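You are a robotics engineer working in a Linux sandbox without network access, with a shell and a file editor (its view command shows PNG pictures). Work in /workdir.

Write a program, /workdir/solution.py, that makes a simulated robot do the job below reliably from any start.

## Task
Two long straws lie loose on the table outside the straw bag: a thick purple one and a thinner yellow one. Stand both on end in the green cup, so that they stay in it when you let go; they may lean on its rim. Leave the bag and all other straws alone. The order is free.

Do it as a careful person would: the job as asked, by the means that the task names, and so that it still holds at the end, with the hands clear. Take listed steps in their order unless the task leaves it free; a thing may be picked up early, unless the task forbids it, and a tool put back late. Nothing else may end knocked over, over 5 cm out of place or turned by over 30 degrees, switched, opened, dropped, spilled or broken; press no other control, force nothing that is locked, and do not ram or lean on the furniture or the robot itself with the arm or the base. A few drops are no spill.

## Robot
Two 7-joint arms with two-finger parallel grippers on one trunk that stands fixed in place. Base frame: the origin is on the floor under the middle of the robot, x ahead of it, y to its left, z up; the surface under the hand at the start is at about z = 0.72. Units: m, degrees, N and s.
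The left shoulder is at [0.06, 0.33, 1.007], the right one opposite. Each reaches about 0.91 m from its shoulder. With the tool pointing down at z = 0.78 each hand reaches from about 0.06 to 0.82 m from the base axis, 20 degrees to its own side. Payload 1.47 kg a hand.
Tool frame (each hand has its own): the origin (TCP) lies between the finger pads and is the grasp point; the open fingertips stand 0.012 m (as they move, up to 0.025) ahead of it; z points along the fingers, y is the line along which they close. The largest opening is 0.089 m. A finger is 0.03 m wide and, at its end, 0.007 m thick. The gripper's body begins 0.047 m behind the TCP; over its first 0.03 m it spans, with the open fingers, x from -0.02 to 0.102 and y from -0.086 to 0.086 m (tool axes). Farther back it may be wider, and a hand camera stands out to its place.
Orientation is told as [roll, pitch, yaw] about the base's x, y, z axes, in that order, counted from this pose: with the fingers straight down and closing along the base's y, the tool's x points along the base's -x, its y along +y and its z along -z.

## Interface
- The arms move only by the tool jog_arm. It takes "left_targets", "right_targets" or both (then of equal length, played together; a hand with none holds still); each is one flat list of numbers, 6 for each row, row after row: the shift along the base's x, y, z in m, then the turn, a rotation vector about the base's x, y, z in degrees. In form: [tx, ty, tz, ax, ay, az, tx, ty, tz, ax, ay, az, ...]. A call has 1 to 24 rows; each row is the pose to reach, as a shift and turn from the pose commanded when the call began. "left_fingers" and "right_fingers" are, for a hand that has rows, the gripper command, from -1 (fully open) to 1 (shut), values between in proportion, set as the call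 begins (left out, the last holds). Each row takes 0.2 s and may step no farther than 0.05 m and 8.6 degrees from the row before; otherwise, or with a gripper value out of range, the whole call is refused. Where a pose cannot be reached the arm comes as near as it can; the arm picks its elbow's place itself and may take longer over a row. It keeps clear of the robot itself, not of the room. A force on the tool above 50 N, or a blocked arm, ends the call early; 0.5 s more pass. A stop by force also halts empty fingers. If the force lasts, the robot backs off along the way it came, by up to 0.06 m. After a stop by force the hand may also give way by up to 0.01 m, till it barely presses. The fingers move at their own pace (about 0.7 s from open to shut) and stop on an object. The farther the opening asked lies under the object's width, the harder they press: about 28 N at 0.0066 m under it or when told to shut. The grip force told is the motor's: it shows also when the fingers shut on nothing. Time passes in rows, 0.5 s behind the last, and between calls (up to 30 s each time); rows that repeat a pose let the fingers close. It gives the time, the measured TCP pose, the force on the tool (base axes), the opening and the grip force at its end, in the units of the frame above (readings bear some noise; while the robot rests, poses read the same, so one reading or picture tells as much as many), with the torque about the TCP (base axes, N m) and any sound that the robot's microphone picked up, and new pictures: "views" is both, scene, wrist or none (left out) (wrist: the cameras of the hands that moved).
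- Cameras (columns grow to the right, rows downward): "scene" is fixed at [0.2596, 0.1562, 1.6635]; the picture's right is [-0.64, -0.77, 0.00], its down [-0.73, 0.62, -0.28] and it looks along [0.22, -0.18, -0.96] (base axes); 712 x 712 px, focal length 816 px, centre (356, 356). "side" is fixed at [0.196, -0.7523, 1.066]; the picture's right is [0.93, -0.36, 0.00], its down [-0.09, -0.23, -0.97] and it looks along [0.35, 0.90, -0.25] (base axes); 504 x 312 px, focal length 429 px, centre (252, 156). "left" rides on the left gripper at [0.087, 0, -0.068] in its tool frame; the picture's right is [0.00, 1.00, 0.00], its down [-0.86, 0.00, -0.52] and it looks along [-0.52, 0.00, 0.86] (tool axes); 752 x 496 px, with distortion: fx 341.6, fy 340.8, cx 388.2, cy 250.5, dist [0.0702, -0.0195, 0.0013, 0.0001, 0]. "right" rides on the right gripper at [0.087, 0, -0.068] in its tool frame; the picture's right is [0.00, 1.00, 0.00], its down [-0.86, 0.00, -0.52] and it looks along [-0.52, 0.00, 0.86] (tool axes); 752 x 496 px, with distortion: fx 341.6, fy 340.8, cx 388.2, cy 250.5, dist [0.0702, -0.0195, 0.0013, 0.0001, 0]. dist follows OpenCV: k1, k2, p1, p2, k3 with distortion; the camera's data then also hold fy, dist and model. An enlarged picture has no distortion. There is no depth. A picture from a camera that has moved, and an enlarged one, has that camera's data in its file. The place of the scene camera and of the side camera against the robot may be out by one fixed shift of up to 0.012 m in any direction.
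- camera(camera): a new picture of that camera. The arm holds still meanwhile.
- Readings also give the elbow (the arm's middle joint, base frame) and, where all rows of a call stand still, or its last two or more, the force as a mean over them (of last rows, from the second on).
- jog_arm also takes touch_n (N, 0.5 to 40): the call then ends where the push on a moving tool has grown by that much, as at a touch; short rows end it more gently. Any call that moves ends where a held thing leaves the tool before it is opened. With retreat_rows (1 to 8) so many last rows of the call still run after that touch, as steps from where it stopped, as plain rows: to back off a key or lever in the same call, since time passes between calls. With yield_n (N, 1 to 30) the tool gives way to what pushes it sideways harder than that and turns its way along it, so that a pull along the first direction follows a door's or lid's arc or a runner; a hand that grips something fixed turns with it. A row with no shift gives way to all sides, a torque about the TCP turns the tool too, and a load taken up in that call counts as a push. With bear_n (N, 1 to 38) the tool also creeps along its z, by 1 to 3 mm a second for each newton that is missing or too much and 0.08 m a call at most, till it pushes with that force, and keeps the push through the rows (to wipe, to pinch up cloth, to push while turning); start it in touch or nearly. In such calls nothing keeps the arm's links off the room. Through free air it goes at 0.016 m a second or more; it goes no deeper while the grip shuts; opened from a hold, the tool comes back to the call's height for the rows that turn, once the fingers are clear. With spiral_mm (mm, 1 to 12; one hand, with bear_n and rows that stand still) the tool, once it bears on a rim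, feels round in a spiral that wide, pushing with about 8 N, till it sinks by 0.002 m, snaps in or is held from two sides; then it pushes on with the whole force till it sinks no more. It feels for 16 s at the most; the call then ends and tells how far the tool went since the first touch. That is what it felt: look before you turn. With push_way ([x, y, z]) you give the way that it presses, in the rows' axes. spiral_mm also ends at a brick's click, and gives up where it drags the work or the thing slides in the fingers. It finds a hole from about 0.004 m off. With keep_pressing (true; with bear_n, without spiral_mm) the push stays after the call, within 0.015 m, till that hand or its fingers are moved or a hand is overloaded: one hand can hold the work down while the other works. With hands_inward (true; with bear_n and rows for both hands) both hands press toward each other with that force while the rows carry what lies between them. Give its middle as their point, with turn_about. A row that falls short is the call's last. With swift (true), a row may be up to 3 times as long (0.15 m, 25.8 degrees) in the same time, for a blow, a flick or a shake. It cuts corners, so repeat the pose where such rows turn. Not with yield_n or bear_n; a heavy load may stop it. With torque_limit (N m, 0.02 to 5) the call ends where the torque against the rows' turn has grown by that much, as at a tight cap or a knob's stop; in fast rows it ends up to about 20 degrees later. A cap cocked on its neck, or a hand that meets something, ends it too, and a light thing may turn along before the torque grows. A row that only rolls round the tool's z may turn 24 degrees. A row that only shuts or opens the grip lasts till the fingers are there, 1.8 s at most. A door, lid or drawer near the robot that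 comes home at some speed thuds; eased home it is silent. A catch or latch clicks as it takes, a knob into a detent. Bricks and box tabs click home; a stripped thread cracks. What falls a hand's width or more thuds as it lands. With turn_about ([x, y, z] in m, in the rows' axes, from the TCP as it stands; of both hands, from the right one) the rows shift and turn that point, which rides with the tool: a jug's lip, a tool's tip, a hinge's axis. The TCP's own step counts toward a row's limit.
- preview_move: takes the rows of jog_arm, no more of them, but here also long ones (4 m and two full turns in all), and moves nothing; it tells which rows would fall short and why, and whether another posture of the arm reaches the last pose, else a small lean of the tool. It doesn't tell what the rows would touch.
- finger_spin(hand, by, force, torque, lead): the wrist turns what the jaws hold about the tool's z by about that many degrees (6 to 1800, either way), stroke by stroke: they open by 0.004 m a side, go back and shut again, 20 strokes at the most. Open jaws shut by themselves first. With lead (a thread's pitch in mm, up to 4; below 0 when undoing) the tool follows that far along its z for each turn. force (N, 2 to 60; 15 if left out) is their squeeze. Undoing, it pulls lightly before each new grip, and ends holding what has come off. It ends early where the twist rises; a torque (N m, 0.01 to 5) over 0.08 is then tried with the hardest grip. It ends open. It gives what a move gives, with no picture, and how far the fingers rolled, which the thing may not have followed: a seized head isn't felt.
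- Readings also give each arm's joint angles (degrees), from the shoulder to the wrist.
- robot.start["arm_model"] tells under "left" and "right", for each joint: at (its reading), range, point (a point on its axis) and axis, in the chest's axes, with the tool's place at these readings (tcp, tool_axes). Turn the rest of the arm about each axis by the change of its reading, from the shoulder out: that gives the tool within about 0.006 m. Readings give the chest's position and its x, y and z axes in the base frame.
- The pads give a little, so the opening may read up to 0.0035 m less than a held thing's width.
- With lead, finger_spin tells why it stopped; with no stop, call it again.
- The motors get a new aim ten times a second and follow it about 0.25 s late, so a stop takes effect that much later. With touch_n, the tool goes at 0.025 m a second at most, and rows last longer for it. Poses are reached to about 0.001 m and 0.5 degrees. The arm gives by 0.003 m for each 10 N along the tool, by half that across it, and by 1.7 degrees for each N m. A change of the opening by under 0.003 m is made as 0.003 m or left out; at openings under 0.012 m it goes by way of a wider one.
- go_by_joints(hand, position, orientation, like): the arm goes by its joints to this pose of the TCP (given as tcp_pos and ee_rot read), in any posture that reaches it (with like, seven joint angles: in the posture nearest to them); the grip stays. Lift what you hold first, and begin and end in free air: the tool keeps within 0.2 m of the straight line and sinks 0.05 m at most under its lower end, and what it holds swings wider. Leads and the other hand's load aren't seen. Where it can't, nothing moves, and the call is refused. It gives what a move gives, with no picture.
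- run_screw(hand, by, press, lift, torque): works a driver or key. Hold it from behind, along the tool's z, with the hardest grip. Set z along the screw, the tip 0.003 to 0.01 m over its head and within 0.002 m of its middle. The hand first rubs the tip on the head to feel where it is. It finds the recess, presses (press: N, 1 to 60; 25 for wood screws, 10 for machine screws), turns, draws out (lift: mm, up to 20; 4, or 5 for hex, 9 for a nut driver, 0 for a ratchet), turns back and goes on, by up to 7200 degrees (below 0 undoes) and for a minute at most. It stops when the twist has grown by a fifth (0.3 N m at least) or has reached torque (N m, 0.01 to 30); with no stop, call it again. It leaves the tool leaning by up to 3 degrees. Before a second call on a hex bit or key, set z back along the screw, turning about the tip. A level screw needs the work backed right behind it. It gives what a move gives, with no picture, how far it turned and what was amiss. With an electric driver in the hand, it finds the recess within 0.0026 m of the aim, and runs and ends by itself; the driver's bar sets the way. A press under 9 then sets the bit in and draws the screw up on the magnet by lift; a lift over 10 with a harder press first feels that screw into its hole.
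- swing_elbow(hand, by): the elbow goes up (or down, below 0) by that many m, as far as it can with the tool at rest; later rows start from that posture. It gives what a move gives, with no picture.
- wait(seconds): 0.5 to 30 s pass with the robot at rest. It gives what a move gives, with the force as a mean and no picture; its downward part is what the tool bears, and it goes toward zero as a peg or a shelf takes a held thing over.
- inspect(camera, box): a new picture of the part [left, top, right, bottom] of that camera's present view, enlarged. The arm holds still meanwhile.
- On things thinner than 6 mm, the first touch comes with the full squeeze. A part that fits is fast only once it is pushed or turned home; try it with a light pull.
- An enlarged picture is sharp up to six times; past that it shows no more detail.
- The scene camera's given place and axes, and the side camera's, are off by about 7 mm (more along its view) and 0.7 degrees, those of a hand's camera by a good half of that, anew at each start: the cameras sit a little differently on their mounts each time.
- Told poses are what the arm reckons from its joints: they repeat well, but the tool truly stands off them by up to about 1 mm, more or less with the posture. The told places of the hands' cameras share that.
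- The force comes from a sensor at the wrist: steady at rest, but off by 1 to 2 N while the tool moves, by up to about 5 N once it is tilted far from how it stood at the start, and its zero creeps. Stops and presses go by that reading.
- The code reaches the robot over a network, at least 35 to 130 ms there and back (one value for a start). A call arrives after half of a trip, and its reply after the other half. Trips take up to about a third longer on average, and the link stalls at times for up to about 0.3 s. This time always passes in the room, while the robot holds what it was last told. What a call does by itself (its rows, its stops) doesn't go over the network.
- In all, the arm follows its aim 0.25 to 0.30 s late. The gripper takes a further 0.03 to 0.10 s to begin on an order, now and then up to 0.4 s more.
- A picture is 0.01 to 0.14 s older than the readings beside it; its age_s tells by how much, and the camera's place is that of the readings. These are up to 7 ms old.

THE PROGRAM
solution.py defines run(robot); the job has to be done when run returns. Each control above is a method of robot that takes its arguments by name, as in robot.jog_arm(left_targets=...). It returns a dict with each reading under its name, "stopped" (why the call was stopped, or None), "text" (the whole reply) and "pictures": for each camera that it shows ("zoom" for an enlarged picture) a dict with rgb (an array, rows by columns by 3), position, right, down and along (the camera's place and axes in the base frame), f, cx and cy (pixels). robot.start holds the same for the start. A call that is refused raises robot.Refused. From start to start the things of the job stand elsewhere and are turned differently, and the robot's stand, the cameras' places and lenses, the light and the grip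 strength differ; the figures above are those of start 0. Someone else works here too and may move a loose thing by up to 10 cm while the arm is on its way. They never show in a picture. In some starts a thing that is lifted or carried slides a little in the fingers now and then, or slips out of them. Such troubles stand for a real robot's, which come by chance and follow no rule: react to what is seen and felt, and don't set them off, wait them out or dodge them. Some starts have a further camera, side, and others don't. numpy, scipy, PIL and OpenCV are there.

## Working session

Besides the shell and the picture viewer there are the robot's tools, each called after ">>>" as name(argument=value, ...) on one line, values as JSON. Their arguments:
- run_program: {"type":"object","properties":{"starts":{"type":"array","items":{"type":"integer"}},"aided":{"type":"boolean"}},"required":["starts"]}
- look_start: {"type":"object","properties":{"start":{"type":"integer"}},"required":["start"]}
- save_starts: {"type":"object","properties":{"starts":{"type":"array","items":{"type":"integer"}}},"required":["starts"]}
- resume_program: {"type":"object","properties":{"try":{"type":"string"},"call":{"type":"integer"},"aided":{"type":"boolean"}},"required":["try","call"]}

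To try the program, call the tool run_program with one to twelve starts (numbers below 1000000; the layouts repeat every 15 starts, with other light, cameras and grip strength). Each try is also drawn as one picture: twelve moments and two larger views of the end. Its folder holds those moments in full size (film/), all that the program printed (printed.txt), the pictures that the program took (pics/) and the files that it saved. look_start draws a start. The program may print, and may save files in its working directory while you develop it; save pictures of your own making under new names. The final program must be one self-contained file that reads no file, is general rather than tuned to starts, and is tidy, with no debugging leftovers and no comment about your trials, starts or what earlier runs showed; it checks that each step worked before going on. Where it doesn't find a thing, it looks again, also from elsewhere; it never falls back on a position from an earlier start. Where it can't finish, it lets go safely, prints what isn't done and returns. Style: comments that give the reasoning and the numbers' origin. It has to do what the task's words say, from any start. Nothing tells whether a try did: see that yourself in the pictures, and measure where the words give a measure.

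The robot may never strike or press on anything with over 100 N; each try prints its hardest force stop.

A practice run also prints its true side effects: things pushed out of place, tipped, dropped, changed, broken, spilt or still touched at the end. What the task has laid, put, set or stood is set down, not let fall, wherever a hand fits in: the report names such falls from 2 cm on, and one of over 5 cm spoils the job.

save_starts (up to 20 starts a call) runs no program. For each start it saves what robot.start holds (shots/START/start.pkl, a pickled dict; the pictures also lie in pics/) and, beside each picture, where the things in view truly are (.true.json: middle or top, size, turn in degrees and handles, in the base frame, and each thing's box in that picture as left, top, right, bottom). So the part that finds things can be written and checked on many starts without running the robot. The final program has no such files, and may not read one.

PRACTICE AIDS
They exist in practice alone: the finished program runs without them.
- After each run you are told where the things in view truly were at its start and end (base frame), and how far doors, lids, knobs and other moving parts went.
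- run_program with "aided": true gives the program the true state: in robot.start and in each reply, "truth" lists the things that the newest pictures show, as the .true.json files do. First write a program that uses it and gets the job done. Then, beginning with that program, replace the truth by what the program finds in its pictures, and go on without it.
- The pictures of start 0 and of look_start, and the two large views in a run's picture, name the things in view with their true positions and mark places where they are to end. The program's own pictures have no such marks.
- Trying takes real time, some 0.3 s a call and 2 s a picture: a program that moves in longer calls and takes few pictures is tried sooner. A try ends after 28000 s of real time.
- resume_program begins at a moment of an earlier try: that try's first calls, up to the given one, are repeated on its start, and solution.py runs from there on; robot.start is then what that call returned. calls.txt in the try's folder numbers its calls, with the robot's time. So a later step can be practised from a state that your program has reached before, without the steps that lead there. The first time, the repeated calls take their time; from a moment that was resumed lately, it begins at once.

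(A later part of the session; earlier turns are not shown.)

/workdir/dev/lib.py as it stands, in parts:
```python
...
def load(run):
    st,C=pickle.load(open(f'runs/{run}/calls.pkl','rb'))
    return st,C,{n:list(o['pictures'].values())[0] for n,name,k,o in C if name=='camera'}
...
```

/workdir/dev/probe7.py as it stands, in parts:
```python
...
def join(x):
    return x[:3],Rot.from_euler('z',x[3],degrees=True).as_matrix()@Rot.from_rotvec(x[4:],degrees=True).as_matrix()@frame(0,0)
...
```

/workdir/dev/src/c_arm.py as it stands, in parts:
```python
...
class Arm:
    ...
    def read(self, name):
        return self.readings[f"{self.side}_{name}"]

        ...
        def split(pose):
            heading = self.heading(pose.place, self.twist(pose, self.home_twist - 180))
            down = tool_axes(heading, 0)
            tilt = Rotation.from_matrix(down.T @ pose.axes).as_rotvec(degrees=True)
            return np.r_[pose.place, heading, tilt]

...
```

```bash
cd /workdir; cat dev/src/e_job.py; cat dev/build.sh dev/wrap.py dev/fault.py dev/rs.py dev/lib.py
```

```text
# --------------------------------------------------------------------- the job
Scene = namedtuple("Scene", "views cup standing lying")    # the last two: Rods by straw
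PARK = np.array([0.45, 0.44, 0])    # of the left hand: beside the scene camera's view
LOOSE = 0.04                        # an opening that leaves 0.014 on each side of a straw
ROUNDS = 8                          # two are needed; the rest are for setbacks


class Job:
    def __init__(self, robot):
        self.robot = robot
        self.arms = [Arm(robot, side) for side in ("left", "right")]
        self.scene = None
        self.carried = None         # (straw, grasp) while a hand holds one
        self.failed = []            # grasps that came to nothing

    def look(self, *cameras):
        return [View(self.robot.camera(camera=name)["pictures"][name]) for name in cameras]

    # ............................................................... finding things
    def watch(self, arm, target, place):
        pose = arm.looking(target, place)
        if not arm.is_at(pose):
            arm.swing(pose)

    def park(self):
        for arm in self.arms:
            self.watch(arm, TABLE_MIDDLE, PARK * [1, arm.outward, 1])

    def survey(self):
        """Find the cup and tell for each straw whether it stands in it or lies on the
        table. While one is missing, the hands look from further places."""
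        self.park()
        views, cup = self.look("scene", "left", "right"), None
        sightings = [find_cup(view) for view in views]
        for place, target in (((0.6, 0.25), (0.8, 0)), ((0.3, 0.2), (0.45, 0)),
                              ((0.35, 0.18), (0.65, 0.35)), (None, None)):
            cup, standing, lying = locate_cup(views, sightings), {}, {}
            for straw in STRAWS if cup is not None else ():
                if rod := find_standing(views, sightings, straw, cup):
                    standing[straw] = rod
                elif rod := locate_lying(views, straw):
                    lying[straw] = rod
            if len(standing) + len(lying) == len(STRAWS) or place is None:
                break
            for arm in self.arms:
                mirror = np.array([1, arm.outward, 1])
                self.watch(arm, np.r_[target, TABLE_Z] * mirror, np.r_[place, 0] * mirror)
            views += self.look("left", "right")
            sightings += [find_cup(view) for view in views[-2:]]
        self.park()
        self.scene = Scene(views, cup, standing, lying)

    def holds(self, arm, straw):
        """True if the hand's camera shows the straw between the fingers, or they feel it."""
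        return (find_top(*self.look(arm.side), straw, arm.pose, as_grasped(0).way) is not None
                or arm.grip_force() > 0.4)

    # ................................................................... picking up
    def touch_table(self, arm, pose):
        """Go slowly down on to the table, and ease off it so that the fingers can slide."""
        for _ in range(2):     # a first stop on the way may be the force sensor's noise
            stopped = arm.follow(shifted(pose, -0.008 * UP), step=0.002, touch_n=2)
            height = arm.pose.place[2] - pose.place[2]
            arm.move(shifted(arm.pose, 0.001 * UP))
            if stopped and height < 0.004:
                return
        raise Setback("the fingers did not meet the table where it should be")

    def pinch(self, arm, straw):
        """Close on the straw with about 1 N. Asked for less than its width, the jaws
        press with 20 N and crush it. They land within 0.001 of what is asked, so ask
        for just over the width until they happen to land on its wall; coming from
        another opening each time changes where they land."""
        misses = 0
        for attempt in range(40):
            arm.set_opening(straw.width + max(0.0001, 0.0006 - 0.0001 * attempt))
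            force = arm.grip_force()
            if force > (0.8 if attempt < 12 else 0.6):     # empty fingers read up to 0.25
                return
            misses += force < 0.25 and arm.read("opening") < straw.width - 0.0007
            if misses == 2:
                break
            arm.set_opening(straw.width + 0.004 + (0.0023 * attempt) % 0.007)
        raise Setback(f"the fingers did not get hold of the {straw.name} straw")

    def pick(self, straw, grasp):
        arm, pose, grip = grasp
        hover = shifted(pose, HOVER * UP)
        self.failed.append(grasp)      # until it has worked
        arm.swing(arm.within_travel(hover))
        if not arm.can_pass([hover, pose]):
            raise Setback(f"the {arm.side} arm cannot get down to the {straw.name} straw")
        arm.set_opening(LOOSE)
        arm.move(hover)
        # Aim anew from the hover and from just over the straw; it may have been moved.
        for height, tolerance in ((HOVER, 0.035), (0.02, 0.015)):
            if height < HOVER:
                arm.move(shifted(pose, height * UP), touch_n=5)
            strip = find_lying(*self.look(arm.side), straw)
            expected = in_base(pose, as_grasped(grip))
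            if strip and height < HOVER:       # at so flat an angle its ends are uncertain
                strip = strip._replace(seen=strip.seen - 0.05)
            aimed = strip and grasp_pose(whole_straw(strip, straw, expected), grip)
            if (not aimed or span(aimed.place, pose.place) > tolerance
                    or np.linalg.norm(turn_between(pose, aimed)) > 10):
                raise Setback(f"the {straw.name} straw is not where it was seen")
            pose = aimed
            arm.move(shifted(pose, height * UP))
        self.touch_table(arm, pose)
        self.pinch(arm, straw)
        self.carried = straw, grasp
        arm.move(shifted(pose, HOVER * UP), step=0.025)
        if not self.holds(arm, straw):
            raise Setback(f"the {straw.name} straw did not come up with the hand")
        self.failed.pop()
        arm.move(arm.within_travel(arm.pose))

    # ................................................................. setting down
    def release(self, arm):
        arm.set_opening(LOOSE)
        if arm.read("opening") < LOOSE - 0.005:
            raise Setback(f"the {arm.side} hand did not open")
        self.carried = None

    def stand_in_cup(self, straw, grasp):
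        arm, held = grasp.arm, as_grasped(grasp.grip)
        watcher, = (other for other in self.arms if other is not arm)
        cup, standing = self.scene.cup, self.scene.standing
        lying = {other: rod for other, rod in self.scene.lying.items() if other != straw}
        for _ in range(5):
            # Show the straw to the other hand's camera: over the free middle of the table,
            # short of the cup and 0.13 to its side, where the hand doesn't hide it.
            heading, distance = bearing(cup - arm.shoulder), span(cup, arm.shoulder)
            ways = level(heading + np.degrees(0.13 / distance) * np.array([-1, 1]))
            place = min(arm.shoulder + np.clip(distance - 0.12, 0.44, 0.62) * ways,
                        key=lambda place: span(place, TABLE_MIDDLE))
            arm.move(Pose(np.r_[place[:2], TRAVEL_Z + 0.03],
                          tool_axes(bearing(place - arm.shoulder), 45)))
            self.watch(watcher, (cup + arm.pose.place) / 2,
                       cup + 0.38 * level(heading + watcher.outward * 100))
            views = self.look(watcher.side, "scene", arm.side)
            sightings = [find_cup(view) for view in views]
            held = find_held(views[0], views[2], straw, arm.pose, held)
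            if not held or (PINCH - held.foot) @ held.way < SHORTEST_GRIP:
                raise Setback(f"the {straw.name} straw is not in the hand as it should be")
            last, cup = cup, locate_cup(views, sightings)
            if cup is None:
                raise Setback("the cup is not in sight")
            standing = {other: find_standing(views, sightings, other, cup)
                        or Rod(rod.foot + cup - last, rod.way) for other, rod in standing.items()}
            route = choose_placing(arm, straw, held, cup, standing, lying)
            if not route:
                raise Setback(f"the {arm.side} arm has no way into the cup")

            def as_planned():
                """False if the cup has been moved or the straw has slid since."""
                now = self.look(watcher.side, "scene", arm.side)
                shifts = [span(new, old) for new, old in zip(map(find_cup, now[:2]), sightings)
                          if new is not None and old is not None]
                seen = find_held(now[0], now[2], straw, arm.pose, held)
                if not seen and not self.holds(arm, straw):
                    raise Setback(f"the {straw.name} straw has slipped out")
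                return (min(shifts, default=0) < 0.008
                        and not (seen and np.linalg.norm(seen.foot - held.foot) > 0.012))

            arm.move(route.before)
            arm.move(route.above)
            if as_planned():
                arm.move(route.inside, step=0.012)
                if as_planned():
                    self.release(arm)
                    arm.move(route.away, step=0.02)
                    return
                arm.move(route.above, step=0.02)
            arm.move(route.before)
        raise Setback(f"the {straw.name} straw could not be brought into the cup")

    def lay_down(self, straw, grasp):
        arm = grasp.arm
        pose = choose_resting_place(arm, straw, grasp.grip, self.scene.views)
        hover = shifted(pose, HOVER * UP)
        arm.move(arm.within_travel(hover))
        arm.move(hover)
        arm.move(shifted(pose, 0.012 * UP), touch_n=5)
        self.touch_table(arm, pose)
        self.release(arm)

    # ............................................................... the whole of it
    def rise(self, arm):
        """Up out of whatever the hand is in, and on to the travel height."""
        climb = min(TRAVEL_Z - arm.pose.place[2], 0.14)
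        if climb > 0.03:
            with suppress(Setback):        # as far as the arm reaches will do
                arm.move(shifted(arm.pose, climb * UP))
        if abs(arm.pose.place[2] - TRAVEL_Z) > 0.005:
            arm.move(arm.within_travel(arm.pose))

    def clear_hands(self):
        """From any state to empty, open hands up high; a held straw is laid down first."""
        if self.carried:
            straw, grasp = self.carried
            self.rise(grasp.arm)
            if self.holds(grasp.arm, straw):
                for arm in self.arms:
                    if arm is not grasp.arm:
                        self.watch(arm, TABLE_MIDDLE, PARK * [1, arm.outward, 1])
                self.lay_down(straw, grasp)
            self.carried = None
        for arm in self.arms:
            if arm.read("opening") < LOOSE - 0.005:
                arm.set_opening(LOOSE)
            self.rise(arm)
            if arm.read("opening") < WIDE_OPEN - 0.005:
                arm.set_opening(WIDE_OPEN)     # out of the camera's view

    def move_one_straw(self):
        for straw in self.scene.lying:
            if grasp := choose_grasp(self.arms, straw, self.scene, self.failed):
                self.pick(straw, grasp)
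                if reach_at_cup(grasp.arm, self.scene.cup, grasp.grip) > 0:
                    self.stand_in_cup(straw, grasp)
                else:
                    self.lay_down(straw, grasp)    # for the other arm to take it on
                return
        raise Setback("no straw is found on the table within reach")

    def run(self):
        for round_ in range(ROUNDS + 1):
            self.scene = self.scene and self.scene._replace(standing={})
            try:
                self.clear_hands()
                self.survey()
                if len(self.scene.standing) == len(STRAWS) or round_ == ROUNDS:
                    break
                self.move_one_straw()
            except (Setback, self.robot.Refused) as setback:
                print(f"Setback: {setback}")
        missing = [straw.name for straw in STRAWS
                   if not self.scene or straw not in self.scene.standing]
        if missing:
            print(f"Not done: not seen standing in the cup: {' and '.join(missing)} straw.")
        else:
            print("Done: both straws stand in the cup.")


def run(robot):
    Job(robot).run()
#!/bin/bash
# dev/build.sh [final] [extra.py]
cd /workdir
if [ "$1" = final ]; then cat dev/src/*.py > solution.py; else cat dev/src/*.py $1 dev/wrap.py > solution.py; fi
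python3 -c "import solution" && rm -rf __pycache__


# ======================= DEV ONLY =======================
import pickle as _pk, traceback as _tb
_LOG=[]; _CALLS=[]
def _fmt(x):
    if isinstance(x,np.ndarray): return np.array2string(x,precision=3,suppress_small=True,separator=',').replace(' ','').replace('\n','') if x.size<=6 else '[..]'
    if isinstance(x,Pose): return f"P{_fmt(x.place)}z{_fmt(x.axes[:,2])}"
    if isinstance(x,(float,np.floating)): return f"{x:.3f}"
    if isinstance(x,Arm): return x.side
    if isinstance(x,Straw): return x.name
    if isinstance(x,View): return getattr(x,'tag','view')
    if isinstance(x,dict): return '{'+' '.join(f"{_fmt(k)}:{_fmt(v)}" for k,v in x.items())+'}'
    if isinstance(x,(tuple,list)): return '('+' '.join(_fmt(y) for y in x[:8])+')'
    return str(x)[:60]
class _Proxy:
    def __init__(s,r): s._r=r; s.start=r.start; s.Refused=r.Refused; s.n=0
    def __getattr__(s,name):
        def f(**k):
            s.n+=1
            try: o=getattr(s._r,name)(**k)
            except s.Refused as e: _LOG.append(f'{s.n} {name} REFUSED {e}'); raise
            h=k.get('hand') or ('left' if 'left_targets' in k else 'right' if 'right_targets' in k else None)
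            if name=='wait' and s.h: _LOG[-1]+=f" {o[s.h+'_finger_force']}"
            elif name=='camera':
                for p in o['pictures'].values(): p['tag']=f"{k['camera']}#{s.n}"
                _LOG.append(f"{s.n} camera {k['camera']}")
                if o.get('truth'):
                    T=o['truth']; T=T.get('things',T) if isinstance(T,dict) else T
                    _LOG[-1]+=' TRUE '+' '.join(f"{t['name'][:4]}{t.get('centre',t.get('top'))}" for t in T if t['name'] in('wide straw','smoothie straw','green cup'))
            elif h and name!='preview_move':
                s.h=h
                if h+'_fingers' in k: _LOG.append(f"{s.n} fing {h} {(1-k[h+'_fingers'])*44.5:.1f}: {o[h+'_opening']*1e3:.1f} {(o['stopped'] or '')[-40:]} f {o[h+'_finger_force']}")
                else: _LOG.append(f"{s.n} {name[:3]} {h} t{o['t']} {o[h+'_tcp_pos']} o{o[h+'_opening']*1e3:.1f}/{o[h+'_finger_force']} q{np.round(o[h+'_joint angles']).astype(int).tolist()} {(o['stopped'] or '')[:90]}".replace(', ',','))
            else: _LOG.append(f"{s.n} {name} {o['text'][:200]}")
            _CALLS.append((s.n,name,k,{a:b for a,b in o.items() if a!='pictures' or name=='camera'}))
            return o
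        return f
    h=None
def _spy(owner,name):
    get=(lambda:owner[name]) if isinstance(owner,dict) else (lambda:getattr(owner,name))
    try: f=get()
    except (KeyError,AttributeError): return
    def g(*a,**k):
        try: r=f(*a,**k)
        except Setback as e: _LOG.append(f"  !{name}: {e}"); raise
        _LOG.append(f"  >{name}({' '.join(_fmt(x) for x in a if isinstance(x,(Arm,Straw,View)))}) = {_fmt(r)}"); return r
    if isinstance(owner,dict): owner[name]=g
    else: setattr(owner,name,g)
for _n in ('find_cup','find_lying','find_held','find_top','find_standing','locate_cup','locate_lying','choose_grasp','choose_placing'): _spy(globals(),_n)
_vi=View.__init__
def _vi2(s,p): _vi(s,p); s.tag=p.get('tag','view')
View.__init__=_vi2
_run=run
def run(robot):
    try: _run(_Proxy(robot))
    except BaseException: _LOG.append(_tb.format_exc()); raise
    finally:
        open('log.txt','w').write('\n'.join(_LOG)+'\n'); _pk.dump((robot.start,_CALLS),open('calls.pkl','wb'))


# ======================= DEV ONLY: fault injection =======================
_FAULTS=FAULTLIST
_run0=run
def run(robot):
    key=int(round(robot.start['pictures']['scene']['position'][0]*1e4))
    mode=_FAULTS[key%len(_FAULTS)]; which=STRAWS[key//len(_FAULTS)%2]; print('FAULT',mode,which.name)
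    job=Job(robot); st={'n':0,'done':False}
    G=globals()
    if isinstance(mode,int):   # drop after the mode-th move with the straw in hand
        mv=Arm.move
        def move(arm,*a,**k):
            mv(arm,*a,**k)
            if job.carried and job.carried[0]==which and not st['done']:
                st['n']+=1
                if st['n']==mode: st['done']=True; arm.set_opening(0.02); robot.wait(seconds=1.0); arm.set_opening(which.width)
        Arm.move=move
    elif mode=='straw':
        ll=G['locate_lying']
        def f(v,s):
            r=ll(v,s)
            if s==which and not st['done'] and r: st['done']=True; r=Rod(r.foot+0.08*level(key*1.0),r.way)
            return r
        G['locate_lying']=f
    elif mode=='cup':
        fc=G['find_cup']
        def f(v):
            r=fc(v)
            if job.carried and job.carried[0]==which and st['n']<3:
                st['n']+=1
                if r is not None: r=r+0.07*level(key*1.0)
            return r
        G['find_cup']=f
    elif mode=='slide':
        tt=Job.touch_table
        def f(self,arm,pose):
            if not self.carried:
                ax=Rotation.from_rotvec(pose.axes[:,1]*(8 if key%3 else -10),degrees=True).as_matrix()@pose.axes
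                pose=Pose(pose.place+0.03*unit(pose.axes[:,0]*[1,1,0])*(1 if key%5<3 else -0.6),ax); arm.move(shifted(pose,0.02*UP))
            tt(self,arm,pose)
        Job.touch_table=f
    elif mode=='relay':
        rc=G['reach_at_cup']; pk=Job.pick
        def pick(self,s,g):
            pk(self,s,g); st['n']=int(s==which and not st['done']); st['done']|=s==which
        def f(*a):
            if st['n']: st['n']=0; return -1
            return rc(*a)
        Job.pick=pick; G['reach_at_cup']=f
    job.run()
"""short summary of runs: python3 dev/rs.py 012"""
import sys,glob,re
for d in sorted(glob.glob(f'runs/{sys.argv[1]}_*'),key=lambda d:int(d.split('start')[1])):
    try: L=open(d+'/log.txt').read().split('\n')
    except OSError: continue
    out=[]; n=0
    for l in L:
        if '>choose_grasp' in l: out.append('\n   '+re.sub(r'P\[.*\] ','',l.strip()[14:]))
        elif '>find_held' in l:
            m=re.search(r'= \(\[(.*?),.*?,(.*?)\] \[.*?,.*?,(.*?)\]',l); out.append('h(%.0f,%.0f,%.0f)'%(-float(m[1])*1e3,float(m[2])*1e3,-57.3*float(m[3])) if m else 'hNone')
        elif ' fing ' in l and len(l.split(' f ')[-1].split())==3:
            n+=1; last=l.split(' f ')[-1]
        elif ' jog ' in l and n: out.append(f'pinch{n}[{last}]'); n=0
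        if 'REFUSED' in l or 'Traceback' in l or ('preview' in l and 'every row' not in l): out.append('<'+l[:50]+'>')
        if ' jog ' in l and l.split('] ')[-1].strip() and 'changed by as much' not in l: out.append('<'+l.split()[0]+' '+l.split('] ')[-1][:70]+'>')
    print(d[5:],' '.join(out))
import sys,glob,pickle,time; sys.path.insert(0,'dev')
exec(''.join(open(f).read() for f in sorted(glob.glob('dev/src/*.py'))))
from summ import truth
np.set_printoptions(precision=3,suppress=True,linewidth=160)
def load(run):
    st,C=pickle.load(open(f'runs/{run}/calls.pkl','rb'))
    return st,C,{n:list(o['pictures'].values())[0] for n,name,k,o in C if name=='camera'}
def show(ims,cols,w=380):
    ims=[cv2.resize(np.clip(i,0,255).astype('u1'),(w,int(i.shape[0]*w/i.shape[1])),interpolation=cv2.INTER_AREA) for i in ims]
    rows=[ims[k:k+cols] for k in range(0,len(ims),cols)]; out=[]
    for r in rows:
        h=max(i.shape[0] for i in r); R=np.zeros((h,w*cols,3),'u1')
        for j,i in enumerate(r): R[:i.shape[0],j*w:(j+1)*w]=i
        out.append(R)
    cv2.imwrite('dev/o.png',np.vstack(out)[...,::-1])
def rows(run):
    """(n, camera, picture, truth dict, readings) for each picture of a run"""
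    st,C=pickle.load(open(f'runs/{run}/calls.pkl','rb')); last=st; out=[]
    for n,name,k,o in C:
        if 'left_tcp_pos' in o: last=o
        if name=='camera':
            T=o.get('truth') or []; T=T.get('things',T) if isinstance(T,dict) else T
            out.append((n,k['camera'],o['pictures'][k['camera']],{t['name']:np.array(t.get('centre',t.get('top'))) for t in T},last))
    return st,out
def pose_of(o,h): return Pose(np.array(o[h+'_tcp_pos']),Rotation.from_euler('xyz',o[h+'_ee_rot'],degrees=True).as_matrix()@RPY_ZERO)
NAME={'purple':'wide straw','yellow':'smoothie straw'}
```

```bash
cd /workdir; ls runs | tail -30; grep -E " fing " runs/014_start500016/log.txt | awk '{print}' | head -100
```

```text
010_start8
011_start12
011_start6
011_start8
012_start1000
012_start1001
012_start1002
012_start1003
012_start1004
012_start1005
012_start1006
012_start1007
012_start1008
012_start1009
013_start2000
013_start2001
013_start2002
013_start2003
013_start2004
013_start2006
013_start2007
013_start2011
014_start500010
014_start500011
014_start500012
014_start500013
014_start500014
014_start500015
014_start500016
014_start500017
10 fing right 40.0: 40.0  f 0.0
19 fing right 12.6: 12.7  f 0.1 0.1 0.1
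22 fing right 16.0: 16.0  f 0.0
23 fing right 12.5: 13.7  f 0.1 0.0 0.1
26 fing right 18.3: 18.5  f 0.1
27 fing right 12.4: 12.3  f 0.1 0.0 0.0
30 fing right 20.6: 20.4  f 0.1
31 fing right 12.3: 12.3  f 0.1 0.1 0.1
34 fing right 22.9: 22.4  f 0.0
35 fing right 12.2: 12.3  f 0.0 0.0 0.1
38 fing right 18.2: 18.5  f 0.0
39 fing right 12.1: 12.3  f 0.1 0.0 0.1
42 fing right 20.5: 20.4  f 0.1
43 fing right 12.1: 12.3  f 0.0 0.0 0.1
46 fing right 22.8: 22.4  f 0.1
47 fing right 12.1: 12.3  f 0.1 0.0 0.0
50 fing right 18.1: 18.5  f 0.0
51 fing right 12.1: 12.3  f 0.0 0.1 0.1
54 fing right 20.4: 20.4  f 0.0
55 fing right 12.1: 12.3  f 0.0 0.0 0.0
58 fing right 22.7: 22.4  f 0.2
59 fing right 12.1: 12.3  f 0.1 0.1 0.0
62 fing right 18.0: 17.5  f 0.1
63 fing right 12.1: 12.3  f 0.1 0.0 0.1
66 fing right 20.3: 20.4  f 0.0
67 fing right 12.1: 12.3  f 0.1 0.0 0.0
70 fing right 22.6: 22.4  f 0.2
71 fing right 12.1: 12.3  f 0.1 0.0 0.1
74 fing right 17.9: 17.5  f 0.1
75 fing right 12.1: 12.3  f 0.0 0.0 0.0
78 fing right 20.2: 20.4  f 0.0
79 fing right 12.1: 12.3  f 0.0 0.1 0.0
82 fing right 22.5: 22.4  f 0.0
83 fing right 12.1: 12.3  f 0.1 0.1 0.1
86 fing right 17.8: 17.5  f 0.1
87 fing right 12.1: 12.3  f 0.1 0.0 0.0
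90 fing right 20.1: 20.4  f 0.0
91 fing right 12.1: 12.3  f 0.0 0.0 0.1
94 fing right 22.4: 22.4  f 0.0
95 fing right 12.1: 12.3  f 0.0 0.2 0.0
98 fing right 17.7: 17.5  f 0.1
99 fing right 12.1: 12.3  f 0.1 0.0 0.1
102 fing right 20.0: 20.4  f 0.1
103 fing right 12.1: 12.3  f 0.1 0.0 0.2
106 fing right 22.3: 22.4  f 0.0
107 fing right 12.1: 12.3  f 0.0 0.0 0.2
110 fing right 17.6: 17.5  f 0.2
111 fing right 12.1: 12.3  f 0.0 0.1 0.1
114 fing right 19.9: 19.6  f 0.0
115 fing right 12.1: 12.3  f 0.0 0.1 0.2
118 fing right 22.2: 22.4  f 0.0
119 fing right 12.1: 12.3  f 0.1 0.0 0.1
122 fing right 17.5: 17.5  f 0.1
123 fing right 12.1: 12.3  f 0.0 0.0 0.0
126 fing right 19.8: 19.6  f 0.0
127 fing right 12.1: 12.3  f 0.1 0.1 0.0
130 fing right 22.1: 22.4  f 0.1
131 fing right 12.1: 12.3  f 0.1 0.1 0.0
134 fing right 17.4: 17.5  f 0.0
135 fing right 12.1: 12.3  f 0.1 0.1 0.2
138 fing right 19.7: 19.6  f 0.2
139 fing right 12.1: 12.3  f 0.1 0.1 0.2
142 fing right 22.0: 21.6  f 0.1
143 fing right 12.1: 12.3  f 0.0 0.0 0.2
146 fing right 17.3: 17.5  f 0.1
147 fing right 12.1: 12.3  f 0.2 0.0 0.1
150 fing right 19.6: 19.6  f 0.0
151 fing right 12.1: 12.3  f 0.1 0.0 0.1
154 fing right 21.9: 21.6  f 0.1
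155 fing right 12.1: 12.3  f 0.1 0.0 0.2
158 fing right 17.2: 17.5  f 0.1
159 fing right 12.1: 12.3  f 0.1 0.1 0.1
162 fing right 19.5: 19.6  f 0.0
163 fing right 12.1: 12.3  f 0.0 0.0 0.0
166 fing right 21.8: 21.6  f 0.0
167 fing right 12.1: 12.3  f 0.1 0.0 0.1
170 fing right 17.1: 17.5  f 0.2
171 fing right 12.1: 12.3  f 0.0 0.0 0.1
174 fing right 19.4: 19.6  f 0.3
175 fing right 12.1: 12.3  f 0.0 0.1 0.1
178 fing right 21.7: 21.6  f 0.0
179 fing right 40.0: 39.3  f 0.0
182 fing right 89.0: 88.8  f 0.0
189 fing right 40.0: 39.6  f 0.1
198 fing right 12.6: 12.7  f 0.0 0.0 0.1
201 fing right 16.0: 15.6  f 0.1
202 fing right 12.5: 12.7  f 0.1 0.1 0.1
205 fing right 18.3: 18.9  f 0.2
206 fing right 12.4: 12.7  f 0.0 0.2 0.1
209 fing right 20.6: 20.8  f 0.0
210 fing right 12.3: 12.7  f 0.1 0.1 0.1
213 fing right 22.9: 22.7  f 0.2
214 fing right 12.2: 12.0  f 0.8 0.5 0.3
217 fing right 18.2: 17.9  f 0.1
218 fing right 12.1: 12.0  f 0.9 1.0 0.5
221 fing right 20.5: 20.0  f 0.1
222 fing right 12.1: 12.0  f 0.5 0.4 0.8
225 fing right 22.8: 22.0  f 0.0
226 fing right 12.1: 12.3  f 0.3 0.1 0.2
229 fing right 18.1: 18.5  f 0.1
```

```bash
cd /workdir; python3 - <<'E'
import re,glob
L=open('runs/014_start500016/log.txt').read().split('\n')
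out=[]
for l in L:
    m=re.match(r'(\d+) fing (\w+) ([\d.]+): ([\d.]+) .* f (.*)',l)
    if m: out.append(f"{m[3]}>{m[4]}"+(f"[{m[5]}]" if len(m[5].split())==3 and max(map(float,m[5].split()))>0.35 else ''))
print(' '.join(out[84:330]))
E
grep -n -i "opening\|finger" runs/014_start500016/calls.txt | head -5; python3 - <<'E'
import pickle
st,C=pickle.load(open('/workdir/runs/014_start500016/calls.pkl','rb'))
for n,name,k,o in C[17:23]: print(n,name,k if name!='jog_arm' else {a:b for a,b in k.items() if 'targ' not in a}, o['text'][:700],'\n')
E
```

```text
12.6>12.7 16.0>15.6 12.5>12.7 18.3>18.9 12.4>12.7 20.6>20.8 12.3>12.7 22.9>22.7 12.2>12.0[0.8 0.5 0.3] 18.2>17.9 12.1>12.0[0.9 1.0 0.5] 20.5>20.0 12.1>12.0[0.5 0.4 0.8] 22.8>22.0 12.1>12.3 18.1>18.5 12.1>12.3 20.4>20.4 12.1>12.3 22.7>22.4 12.1>12.3[0.4 0.1 0.1] 18.0>18.5 12.1>12.3 20.3>20.4 12.1>12.3 22.6>22.4 12.1>12.3 17.9>17.2 12.1>12.3 20.2>20.4 12.1>12.3 22.5>22.4 12.1>12.3 17.8>17.2 12.1>12.3 20.1>20.4 12.1>12.3 22.4>22.4 12.1>12.3 17.7>17.2 12.1>12.3 20.0>20.4 12.1>12.3 22.3>22.4 12.1>12.3 17.6>17.2 12.1>12.3 19.9>20.4 12.1>12.3 22.2>22.4 12.1>12.3 17.5>17.2 12.1>12.3 19.8>19.2 12.1>12.3 22.1>22.4 12.1>12.3 17.4>17.2 12.1>12.3 19.7>19.2 12.1>12.3 22.0>22.4 12.1>12.3 17.3>17.2 12.1>12.3 19.6>19.2 12.1>12.3 21.9>21.2 12.1>12.3 17.2>17.2 12.1>12.3 19.5>19.2 12.1>12.3 21.8>21.2 12.1>12.3 17.1>17.2 12.1>12.3 19.4>19.2 12.1>12.3 21.7>21.2 40.0>40.4 89.0>88.8 40.0>40.4 12.6>12.3 16.0>16.4 12.5>12.3 18.3>18.5 12.4>12.3 20.6>20.4 12.3>12.3 22.9>22.4 12.2>12.3 18.2>18.5 12.1>12.3 20.5>20.4 12.1>12.3 22.8>22.4 12.1>12.3 18.1>18.5 12.1>12.3 20.4>20.4 12.1>12.3 22.7>22.4 12.1>12.3 18.0>18.5 12.1>12.3 20.3>20.4 12.1>12.3 22.6>22.4 12.1>12.3 17.9>17.2 12.1>12.3 20.2>20.4 12.1>12.3 22.5>22.4 12.1>12.3 17.8>17.2 12.1>12.3 20.1>20.4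 12.1>12.3 22.4>22.4 12.1>12.3 17.7>17.2 12.1>12.3 20.0>20.4 12.1>12.3 22.3>22.4 12.1>12.3 17.6>17.2 12.1>12.3 19.9>20.4 12.1>12.3 22.2>22.4 12.1>12.3 17.5>17.2 12.1>12.3 19.8>19.2 12.1>12.3 22.1>22.4 12.1>12.3 17.4>17.2 12.1>12.3 19.7>19.2 12.1>12.3 22.0>22.4 12.1>12.3 17.3>17.2 12.1>12.3 19.6>19.2 12.1>12.3 21.9>21.2 12.1>12.3 17.2>17.2 12.1>12.3 19.5>19.2 12.1>12.3 21.8>21.2 12.1>12.3 17.1>17.2 12.1>12.3 19.4>19.2 12.1>12.3 21.7>21.2 40.0>40.4 89.0>88.4 40.0>40.4 12.6>12.3[0.5 0.0 0.2] 16.0>16.4 12.5>12.3 18.3>18.5 12.4>12.3 20.6>20.4 12.3>12.3 22.9>22.4 12.2>12.3 18.2>18.5 12.1>12.3 20.5>20.4 12.1>12.3 22.8>22.4 12.1>12.3 18.1>18.5 12.1>12.3 20.4>20.4 12.1>12.3 22.7>22.4 12.1>12.3 18.0>18.5 12.1>12.3 20.3>20.4 12.1>12.3 22.6>22.4 12.1>12.3 17.9>17.2 12.1>12.3 20.2>20.4 12.1>12.3 22.5>22.4 12.1>12.3 17.8>17.2 12.1>12.3 20.1>20.4 12.1>12.3 22.4>22.4 12.1>12.3 17.7>17.2 12.1>12.3 20.0>20.4 12.1>12.3 22.3>22.4 12.1>12.3 17.6>17.2 12.1>12.3 19.9>20.4 12.1>12.3 22.2>22.4 12.1>12.3 17.5>17.2 12.1>12.3 19.8>19.2 12.1>12.3 22.1>22.4 12.1>12.3 17.4>17.2 12.1>12.3 19.7>19.2 12.1>12.3 22.0>22.4 12.1>12.3 17.3>17.2 12.1>12.3 19.6>19.2 12.1>12.3 21.9>21.2 12.1>12.3 17.2>17.2 12.1>12.3 19.5>19.2 12.1>12.3 21.8>21.2 12.1>12.3 17.1>17.2 12.1>12.3 19.4>19.2 12.1>12.3 21.7>21.2
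18 jog_arm {} t: 29.6
left_tcp_pos: [0.45, 0.4403, 1.1004]
left_ee_rot: [0.0, -22.8, -73.4]
left_ft_force: [0.1, 0.4, 0.0]
left_moment: [-0.06, 0.0, -0.01]
left_opening: 0.0888
left_finger_force: 0.0
left_joint angles: [-28.4, -12.1, -0.5, 109.9, 22.2, 87.5, 75.8]
left_elbow: [0.0509, 0.3262, 1.304]
right_tcp_pos: [0.5905, -0.3084, 0.7477]
right_ee_rot: [0.0, -12.1, 143.0]
right_ft_force: [-0.2, 0.0, 0.2]
right_moment: [0.0, -0.04, -0.02]
right_opening: 0.04
right_finger_force: 0.0
right_joint angles: [-3.4, 36.3, 3.7, 103.2, 6.5, 50.4, 32.2]
right_elbow: [0.275, -0.3399, 1.2121]
right joints allow a turn about the tool's z of: [170.0, -240.0]
chest position: [0.0001, -0.0, 1.0069]
chest axes: [[1.0, 0.0, 

19 jog_arm {'right_fingers': 0.7168539325842697} t: 30.6
left_tcp_pos: [0.45, 0.4404, 1.1004]
left_ee_rot: [0.0, -22.8, -73.4]
left_ft_force: [-0.1, 0.4, -0.1]
left_mean force: [-0.07, 0.47, -0.06]
left_moment: [-0.05, -0.02, 0.0]
left_opening: 0.0888
left_finger_force: 0.0
left_joint angles: [-28.4, -12.1, -0.5, 109.9, 22.2, 87.5, 75.8]
left_elbow: [0.0509, 0.3262, 1.304]
right_tcp_pos: [0.5905, -0.3084, 0.7477]
right_ee_rot: [0.0, -12.0, 143.0]
right_ft_force: [0.1, 0.1, 0.4]
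right_mean force: [-0.26, 0.16, 0.31]
right_moment: [-0.03, -0.01, -0.01]
right_opening: 0.0127
right_finger_force: 0.1
right_joint angles: [-3.4, 36.3, 3.7, 103.2, 6.5, 50.4, 32.2]
right_elbow: [0.275, -0.3399, 1.2121]
right joints allow a turn about the tool's z o 

20 wait {'seconds': 0.5} t: 31.7
left_tcp_pos: [0.45, 0.4404, 1.1004]
left_ee_rot: [0.0, -22.8, -73.4]
left_ft_force: [0.1, 0.5, -0.1]
left_mean force: [-0.09, 0.46, -0.08]
left_moment: [-0.07, 0.0, -0.01]
left_opening: 0.0888
left_finger_force: 0.1
left_joint angles: [-28.4, -12.1, -0.5, 109.9, 22.2, 87.5, 75.8]
left_elbow: [0.0509, 0.3262, 1.304]
right_tcp_pos: [0.5905, -0.3084, 0.7477]
right_ee_rot: [0.0, -12.0, 143.0]
right_ft_force: [-0.1, 0.1, 0.1]
right_mean force: [-0.17, 0.24, 0.2]
right_moment: [-0.02, -0.01, -0.01]
right_opening: 0.0127
right_finger_force: 0.1
right_joint angles: [-3.4, 36.3, 3.7, 103.2, 6.5, 50.4, 32.2]
right_elbow: [0.275, -0.3399, 1.2121]
chest position: [0.0001, -0.0, 1.0069]
chest ax 

21 wait {'seconds': 0.5} t: 32.8
left_tcp_pos: [0.45, 0.4404, 1.1004]
left_ee_rot: [0.0, -22.8, -73.4]
left_ft_force: [-0.1, 0.4, -0.1]
left_mean force: [-0.12, 0.43, -0.08]
left_moment: [-0.06, -0.02, 0.0]
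left_opening: 0.0888
left_finger_force: 0.1
left_joint angles: [-28.4, -12.1, -0.5, 109.9, 22.2, 87.5, 75.8]
left_elbow: [0.0509, 0.3262, 1.304]
right_tcp_pos: [0.5905, -0.3084, 0.7477]
right_ee_rot: [0.0, -12.0, 143.0]
right_ft_force: [-0.1, 0.2, 0.2]
right_mean force: [-0.16, 0.21, 0.21]
right_moment: [-0.02, -0.01, -0.01]
right_opening: 0.0127
right_finger_force: 0.1
right_joint angles: [-3.4, 36.3, 3.7, 103.2, 6.5, 50.4, 32.2]
right_elbow: [0.275, -0.3399, 1.2121]
chest position: [0.0001, -0.0, 1.0069]
chest  

22 jog_arm {'right_fingers': 0.6404494382022472} t: 33.6
left_tcp_pos: [0.45, 0.4403, 1.1004]
left_ee_rot: [0.0, -22.8, -73.4]
left_ft_force: [-0.1, 0.4, -0.2]
left_mean force: [-0.12, 0.43, -0.09]
left_moment: [-0.07, -0.03, 0.0]
left_opening: 0.0888
left_finger_force: 0.1
left_joint angles: [-28.4, -12.1, -0.5, 109.9, 22.2, 87.5, 75.8]
left_elbow: [0.0509, 0.3262, 1.304]
right_tcp_pos: [0.5905, -0.3084, 0.7478]
right_ee_rot: [0.0, -12.0, 143.0]
right_ft_force: [-0.3, 0.2, 0.3]
right_mean force: [-0.14, 0.25, 0.27]
right_moment: [-0.02, -0.04, -0.02]
right_opening: 0.016
right_finger_force: 0.0
right_joint angles: [-3.4, 36.3, 3.7, 103.2, 6.5, 50.4, 32.2]
right_elbow: [0.275, -0.3399, 1.2121]
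right joints allow a turn about the tool's z o 

23 jog_arm {'right_fingers': 0.7191011235955056} t: 35.1
left_tcp_pos: [0.45, 0.4403, 1.1004]
left_ee_rot: [0.0, -22.8, -73.4]
left_ft_force: [-0.1, 0.4, -0.2]
left_mean force: [-0.12, 0.44, -0.1]
left_moment: [-0.05, -0.02, 0.0]
left_opening: 0.0888
left_finger_force: 0.1
left_joint angles: [-28.4, -12.1, -0.5, 109.9, 22.2, 87.5, 75.8]
left_elbow: [0.0509, 0.3262, 1.304]
right_tcp_pos: [0.5905, -0.3084, 0.7477]
right_ee_rot: [0.0, -12.0, 143.0]
right_ft_force: [0.2, 0.2, 0.3]
right_mean force: [-0.13, 0.23, 0.16]
right_moment: [-0.03, 0.01, -0.01]
right_opening: 0.0137
right_finger_force: 0.1
right_joint angles: [-3.4, 36.3, 3.7, 103.2, 6.5, 50.4, 32.2]
right_elbow: [0.275, -0.3399, 1.2121]
right joints allow a turn about the tool's z of: 
```

```bash
cd /workdir; python3 - <<'E'
import re,glob
for d in sorted(glob.glob('runs/01[234]_*')):
    if '500016' in d: continue
    L=open(d+'/log.txt').read().split('\n')
    out=[]
    for l in L:
        m=re.match(r'(\d+) fing (\w+) ([\d.]+): ([\d.]+) .* f (.*)',l)
        if m and float(m[3])<80:
            f=list(map(float,m[5].split()))
            if float(m[3])==40: 
                if out and out[-1].startswith('\n'): out.pop()
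                out.append(f"\n  {m[2][0]}{m[4]}")
            else: out.append(f"{m[3]}>{m[4]}"+(f"[{sum(f)/3:.1f}]" if len(f)==3 and sum(f)>0.75 else ''))
    if out and out[-1].startswith('\n'): out.pop()
    print(d[9:],' '.join(out))
E
```

```text
start1000 
  r40.0 12.6>12.7 16.0>16.0 12.5>12.7 18.3>18.0 12.4>12.0[0.6] 20.6>20.0 12.3>12.5[0.8] 22.9>23.2 12.2>12.5[0.4] 18.2>18.5 12.1>12.5[0.5] 20.5>20.5 12.1>12.0[0.7] 22.8>22.7 12.1>12.0[0.4] 18.1>18.0 12.1>12.5[0.6] 20.4>20.5 12.1>12.5[0.8] 
  r40.0 8.6>8.8[0.6] 12.0>11.5 8.5>9.5 14.3>14.5 8.4>9.2 16.6>17.3 8.3>8.5[0.6] 18.9>19.2 8.2>8.8[0.4] 14.2>13.5 8.1>8.0[1.1]
start1001 
  r40.3 8.6>8.8 12.0>11.5 8.5>8.3[0.7] 14.3>14.4 8.4>8.8 16.6>16.8 8.3>8.0[0.6] 18.9>18.9 8.2>8.0[1.0]
start1002 
  r40.0 12.6>13.2 16.0>16.1 12.5>12.3[0.4] 18.3>18.5 12.4>12.3[0.6] 20.6>20.5 12.3>12.8[0.6] 22.9>22.4 12.2>12.8[0.4] 18.2>17.6 12.1>12.1[0.9] 
  r39.6 8.6>7.9[0.9] 
  r40.0 8.6>8.4[0.7] 12.0>12.3 8.5>8.8 14.3>14.1 8.4>7.9[0.7] 16.6>16.1 8.3>8.4[0.5] 18.9>18.5 8.2>9.2 14.2>14.1 8.1>8.4[0.4] 16.5>16.5 8.1>8.8 18.8>18.7 8.1>7.9[0.8]
start1003 
  r40.1 12.6>12.7 16.0>16.1 12.5>12.7 18.3>18.0 12.4>12.0[0.6] 20.6>19.9 12.3>12.5[0.7] 22.9>23.3 12.2>12.5[0.5] 18.2>18.5 12.1>12.5[0.6] 20.5>20.4 12.1>12.0[0.6] 22.8>22.8 12.1>12.0[0.5] 18.1>18.0 12.1>12.5[0.5] 20.4>20.4 12.1>12.5[0.4] 22.7>22.3 12.1>12.5[0.8] 18.0>17.5 12.1>12.0[1.0] 
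  l40.1 8.6>8.4[0.6] 12.0>12.5 8.5>8.9 14.3>14.9 8.4>7.7[1.1]
start1004 
  r40.1 12.6>13.2 16.0>16.1 12.5>12.0[0.4] 18.3>18.0 12.4>12.5[0.7] 20.6>20.4 12.3>12.5[0.9] 
  l40.1 8.6>7.9[0.5] 12.0>12.0 8.5>8.4 14.3>14.4 8.4>8.9 16.6>16.8 8.3>7.9[0.8]
start1005 
  r40.4 12.6>12.4[0.5] 16.0>15.6 12.5>12.8[0.3] 18.3>18.8 12.4>12.8 20.6>20.8 12.3>12.8 22.9>22.8 12.2>12.0[0.5] 18.2>18.0 12.1>12.4[0.5] 20.5>20.4 12.1>12.4[0.7] 22.8>22.4 12.1>12.8[0.4] 18.1>17.6 12.1>12.0[0.6] 20.4>20.0 12.1>12.0 22.7>22.0 12.1>12.4[0.5] 18.0>17.6 12.1>12.8 20.3>20.8 12.1>12.0[0.5] 22.6>22.8 12.1>12.0[0.5] 17.9>18.0 12.1>12.4[0.8] 
  l40.0 8.6>8.4[0.6] 12.0>12.4 8.5>8.8[0.3] 14.3>14.9 8.4>8.0[1.0]
start1006 
  l40.5 12.6>12.3[0.8] 
  r40.0 8.6>7.9[0.7] 12.0>12.1 8.5>8.4[0.6] 14.3>14.3 8.4>8.8 16.6>16.7 8.3>8.4[0.8]
start1007 
  r40.0 12.6>12.8 16.0>16.0 12.5>12.8 18.3>18.0 12.4>12.1[0.5] 20.6>20.0 12.3>12.4[0.7] 22.9>23.2 12.2>12.4[0.6] 18.2>18.4 12.1>12.8[0.5] 20.5>20.9 12.1>12.1[0.5] 22.8>22.9 12.1>12.1[0.8] 18.1>18.0 12.1>12.4[0.6] 20.4>20.3 12.1>12.4[0.6] 22.7>22.3 12.1>12.8[0.4] 18.0>17.6 12.1>12.1[0.6] 20.3>20.0 12.1>12.1[0.3] 22.6>22.0 12.1>12.4[0.8] 
  l40.0 8.6>8.5[0.3] 12.0>12.4 8.5>8.8[0.4] 14.3>14.8 8.4>7.6[0.8]
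start1008 
  l40.3 12.6>12.5[0.6] 16.0>15.6 12.5>12.9 18.3>18.6 12.4>12.9[0.3] 20.6>20.9 12.3>12.9 22.9>22.8 12.2>12.2[0.9] 
  l39.5 8.6>8.0[0.8] 12.0>12.2 8.5>8.4[0.7] 14.3>14.4 8.4>8.7 16.6>16.7 8.3>8.0[1.1]
start1009 
  l40.3 12.6>12.4[0.4] 16.0>15.7 12.5>12.8[0.6] 18.3>18.7 12.4>12.8 20.6>20.9 12.3>12.8 22.9>22.9 12.2>12.1[0.7] 18.2>18.0 12.1>12.1[0.4] 20.5>20.0 12.1>12.4[0.7] 22.8>22.3 12.1>12.4[0.4] 18.1>18.4 12.1>12.8[0.5] 20.4>20.9 12.1>12.1[0.7] 22.7>22.9 12.1>12.1[0.7] 18.0>18.0 12.1>12.4[0.5] 20.3>20.3 12.1>12.4[0.4] 22.6>22.3 12.1>12.8[0.4] 17.9>17.6 12.1>12.1[0.7] 
  r40.0 8.6>7.9[0.7] 12.0>12.1 8.5>8.5[0.6] 14.3>14.4 8.4>8.8 16.6>16.7 8.3>7.9[0.6] 18.9>18.7 8.2>8.5[0.5] 14.2>14.4 8.1>8.8 16.5>16.7 8.1>7.9[0.8]
start2000 
  r39.8 12.6>12.9 16.0>15.6 12.5>12.9 18.3>18.7 12.4>12.9 20.6>20.7 12.3>12.9 22.9>22.6 12.2>12.1[0.6] 18.2>17.9 12.1>12.1[0.8] 20.5>19.9 12.1>12.5[0.4] 22.8>22.2 12.1>12.5[0.3] 18.1>17.5 12.1>12.9[0.3] 20.4>20.7 12.1>12.1[0.6] 22.7>22.6 12.1>12.1[0.5] 18.0>17.9 12.1>12.5[0.6] 20.3>20.3 12.1>12.5[0.5] 22.6>22.2 12.1>12.9[0.4] 17.9>17.5 12.1>12.1[0.7] 
  r40.2 8.6>9.0[0.8] 12.0>11.7 8.5>8.6[0.3] 14.3>14.4 8.4>9.4 16.6>16.8 8.3>8.6[0.4] 18.9>19.1 8.2>9.0[0.3] 14.2>13.7 8.1>8.2[1.1]
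start2001 
  r40.5 12.6>12.5[0.5] 16.0>15.5 12.5>12.7[0.5] 18.3>18.8 12.4>12.7[0.3] 20.6>20.9 12.3>12.7 22.9>22.8 12.2>12.0[0.9] 
  r40.0 8.6>8.8[0.5] 12.0>11.6 8.5>8.0[1.1]
start2002 
  r40.3 12.6>12.4[0.5] 16.0>15.7 12.5>12.8 18.3>18.7 12.4>12.8 20.6>20.9 12.3>12.8 22.9>22.9 12.2>12.1[0.7] 18.2>18.0 12.1>12.1[0.5] 20.5>20.0 12.1>12.4[0.7] 22.8>22.3 12.1>12.4[0.9] 
  l40.3 8.6>8.8 12.0>11.5 8.5>8.8[0.3] 14.3>14.8 8.4>7.9[1.2]
start2003 
  r40.5 12.6>12.4[0.7] 16.0>15.6 12.5>12.9[0.3] 18.3>18.4 12.4>12.9[0.3] 20.6>20.7 12.3>12.9 22.9>22.8 12.2>12.0[0.6] 18.2>17.9 12.1>12.0[0.9] 
  r40.0 8.6>8.5[0.7] 12.0>12.4 8.5>8.7 14.3>14.7 8.4>8.0[0.9]
start2004 
  r40.3 12.6>12.4[0.5] 16.0>15.5 12.5>12.7[0.5] 18.3>18.9 12.4>12.7 20.6>20.8 12.3>12.7 22.9>22.9 12.2>12.1[0.9] 
  r39.7 8.6>8.1[1.1]
start2006 
  r40.0 12.6>12.8 16.0>16.0 12.5>12.8 18.3>18.0 12.4>12.0[0.5] 20.6>20.0 12.3>12.4[0.4] 22.9>23.2 12.2>12.4[0.6] 18.2>18.4 12.1>12.8[0.3] 20.5>20.4 12.1>12.0[0.8] 22.8>22.8 12.1>12.0[0.7] 18.1>18.0 12.1>12.4[0.5] 20.4>20.4 12.1>12.4[0.8] 22.7>22.4 12.1>12.8[0.6] 18.0>17.6 12.1>12.0[1.0] 
  r40.4 8.6>8.8 12.0>11.6 8.5>8.4[0.7] 14.3>14.4 8.4>8.8 16.6>16.8 8.3>8.0[1.4]
start2007 
  r40.5 12.6>12.3[0.5] 16.0>15.6 12.5>12.8[0.4] 18.3>18.7 12.4>12.8 20.6>20.9 12.3>12.8 22.9>22.9 12.2>12.1[0.9] 
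  l40.5 8.6>8.8 12.0>11.7 8.5>8.4[0.3] 14.3>14.3 8.4>8.8 16.6>16.7 8.3>7.9[1.1]
start2011 
  l39.7 12.6>12.8 16.0>15.7 12.5>12.8 18.3>17.6 12.4>12.8 20.6>20.8 12.3>12.0[0.8] 22.9>23.2 12.2>12.5[0.4] 18.2>18.4 12.1>12.5[0.6] 20.5>20.3 12.1>12.8[0.3] 22.8>22.7 12.1>12.0[0.8] 18.1>17.9 12.1>12.0[0.3] 20.4>20.0 12.1>12.5[0.3] 22.7>22.4 12.1>12.5[0.3] 18.0>17.6 12.1>12.0[0.7] 20.3>20.0 12.1>12.0[0.8] 
  r40.3 8.6>8.8 12.0>11.5 8.5>9.1 14.3>14.4 8.4>8.8[0.4] 16.6>16.8 8.3>8.0[1.0]
start500010 
  r40.5 12.6>12.5[0.6] 16.0>15.5 12.5>12.7[0.4] 18.3>18.8 12.4>12.7 20.6>20.9 12.3>12.7 22.9>22.8 12.2>12.0[0.7] 18.2>18.1 12.1>12.0[0.6] 20.5>20.0 12.1>12.5[0.6] 22.8>22.4 12.1>12.5[0.6] 18.1>17.6 12.1>12.0[0.5] 20.4>20.0 12.1>12.0[0.3] 22.7>23.2 12.1>12.5[0.4] 18.0>18.3 12.1>12.5[0.5] 20.3>20.4 12.1>12.7[0.3] 22.6>22.4 12.1>12.0[1.1] 
  l40.0 8.6>8.0[0.9] 20.0>20.0 8.0>8.0 
  r40.5 8.6>8.8 12.0>11.6 8.5>8.0[1.3]
start500011 
  l40.0 12.6>12.8 16.0>16.1 12.5>10.8[2.4] 20.0>19.6 12.0>11.7 
  r39.6 8.6>9.2 12.0>12.1 8.5>8.4[0.7] 14.3>14.3 8.4>8.8 16.6>16.7 8.3>7.9[0.8]
start500012 
  r40.3 12.6>12.3[0.5] 16.0>15.7 12.5>12.9[0.3] 18.3>18.8 12.4>12.9[0.3] 20.6>20.7 12.3>12.9 22.9>22.7 12.2>12.0[0.8] 20.0>19.9 12.0>12.0 
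  l40.3 12.6>12.3[0.5] 16.0>15.7 12.5>12.9[0.5] 18.3>18.8 12.4>12.9 20.6>20.7 12.3>12.9 22.9>22.7 12.2>12.0[0.9] 
  l40.3 8.6>8.7 12.0>11.5 8.5>8.7[0.4] 14.3>14.8 8.4>8.1[1.3]
start500013 
  l39.6 12.6>12.8 16.0>15.6 12.5>12.8 18.3>18.8 12.4>12.8 20.6>20.8 12.3>12.0[0.9] 20.0>20.0 12.0>12.0 
  l40.4 12.6>12.4[0.3] 16.0>15.6 12.5>12.8[0.5] 18.3>18.8 12.4>12.8 20.6>20.8 12.3>12.8 22.9>22.8 12.2>12.0[0.6] 18.2>18.0 12.1>12.4[0.6] 20.5>20.4 12.1>12.4[0.5] 22.8>22.4 12.1>12.0[0.9] 
  l40.0 8.6>8.0[0.8]
start500014 
  l39.6 12.6>12.9 16.0>15.6 12.5>12.9 18.3>18.9 12.4>12.9 20.6>20.7 12.3>12.0[0.4] 22.9>22.8 12.2>12.0[0.3] 18.2>17.9 12.1>12.4 20.5>20.5 12.1>12.4[0.9] 
  r39.6 8.6>9.2 12.0>12.0 8.5>8.5[0.7] 14.3>14.5 8.4>7.6[1.7] 20.0>19.6 8.0>7.1 
  r40.5 8.6>8.7 12.0>11.5 8.5>9.2 14.3>14.5 8.4>8.7 16.6>16.8 8.3>8.0[1.3]
start500015 
  r39.7 12.6>12.8 16.0>15.5 12.5>12.8 18.3>18.9 12.4>12.8 20.6>20.8 12.3>12.0[0.5] 22.9>22.9 12.2>12.4[0.9] 20.0>20.4 12.0>12.0 
  r39.9 8.6>8.4[0.6] 12.0>12.4 8.5>8.8 14.3>14.7 8.4>8.0[1.3]
start500017 
  r40.0 12.6>12.8 16.0>15.9 12.5>12.8 18.3>18.0 12.4>11.9[0.6] 20.6>20.0 12.3>12.5[0.5] 22.9>23.2 12.2>12.5[0.5] 18.2>18.3 12.1>12.8[0.4] 20.5>20.9 12.1>11.9[0.4] 22.8>22.9 12.1>11.9[0.5] 18.1>18.0 12.1>12.5[0.6] 20.4>20.3 12.1>12.5[0.4] 22.7>22.3 12.1>11.9[0.5] 18.0>18.0 12.1>11.9[0.8] 20.3>20.0 12.1>12.5[0.6] 22.6>22.3 12.1>12.5[0.4] 17.9>17.7 12.1>12.8[0.4] 20.2>19.7 12.1>11.9[0.6] 22.5>22.9 12.1>11.9[0.4] 17.8>18.0 12.1>12.5[0.5] 20.1>20.3 12.1>12.5[0.4] 22.4>22.3 12.1>12.8 17.7>17.7 12.1>11.9[0.4] 20.0>20.0 12.1>11.9[0.5] 22.3>22.0 12.1>12.5[0.4] 17.6>17.1 12.1>12.5[0.5] 19.9>19.7 12.1>11.9[0.8] 20.0>20.0 12.0>11.9 
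  r40.0 12.6>13.3 16.0>15.9 12.5>12.5[0.4] 18.3>18.3 12.4>12.5[0.5] 20.6>20.3 12.3>12.8[0.4] 22.9>22.9 12.2>11.9[0.6] 18.2>18.0 12.1>11.9[0.7] 20.5>20.0 12.1>12.5[0.7] 22.8>22.3 12.1>12.5[0.3] 18.1>17.7 12.1>11.6[0.6] 20.4>20.9 12.1>11.9[0.8] 
  l40.0 8.6>8.1[0.8] 12.0>11.9 8.5>8.4[0.5] 14.3>14.5 8.4>8.7 16.6>16.8 8.3>8.1[1.2]
```

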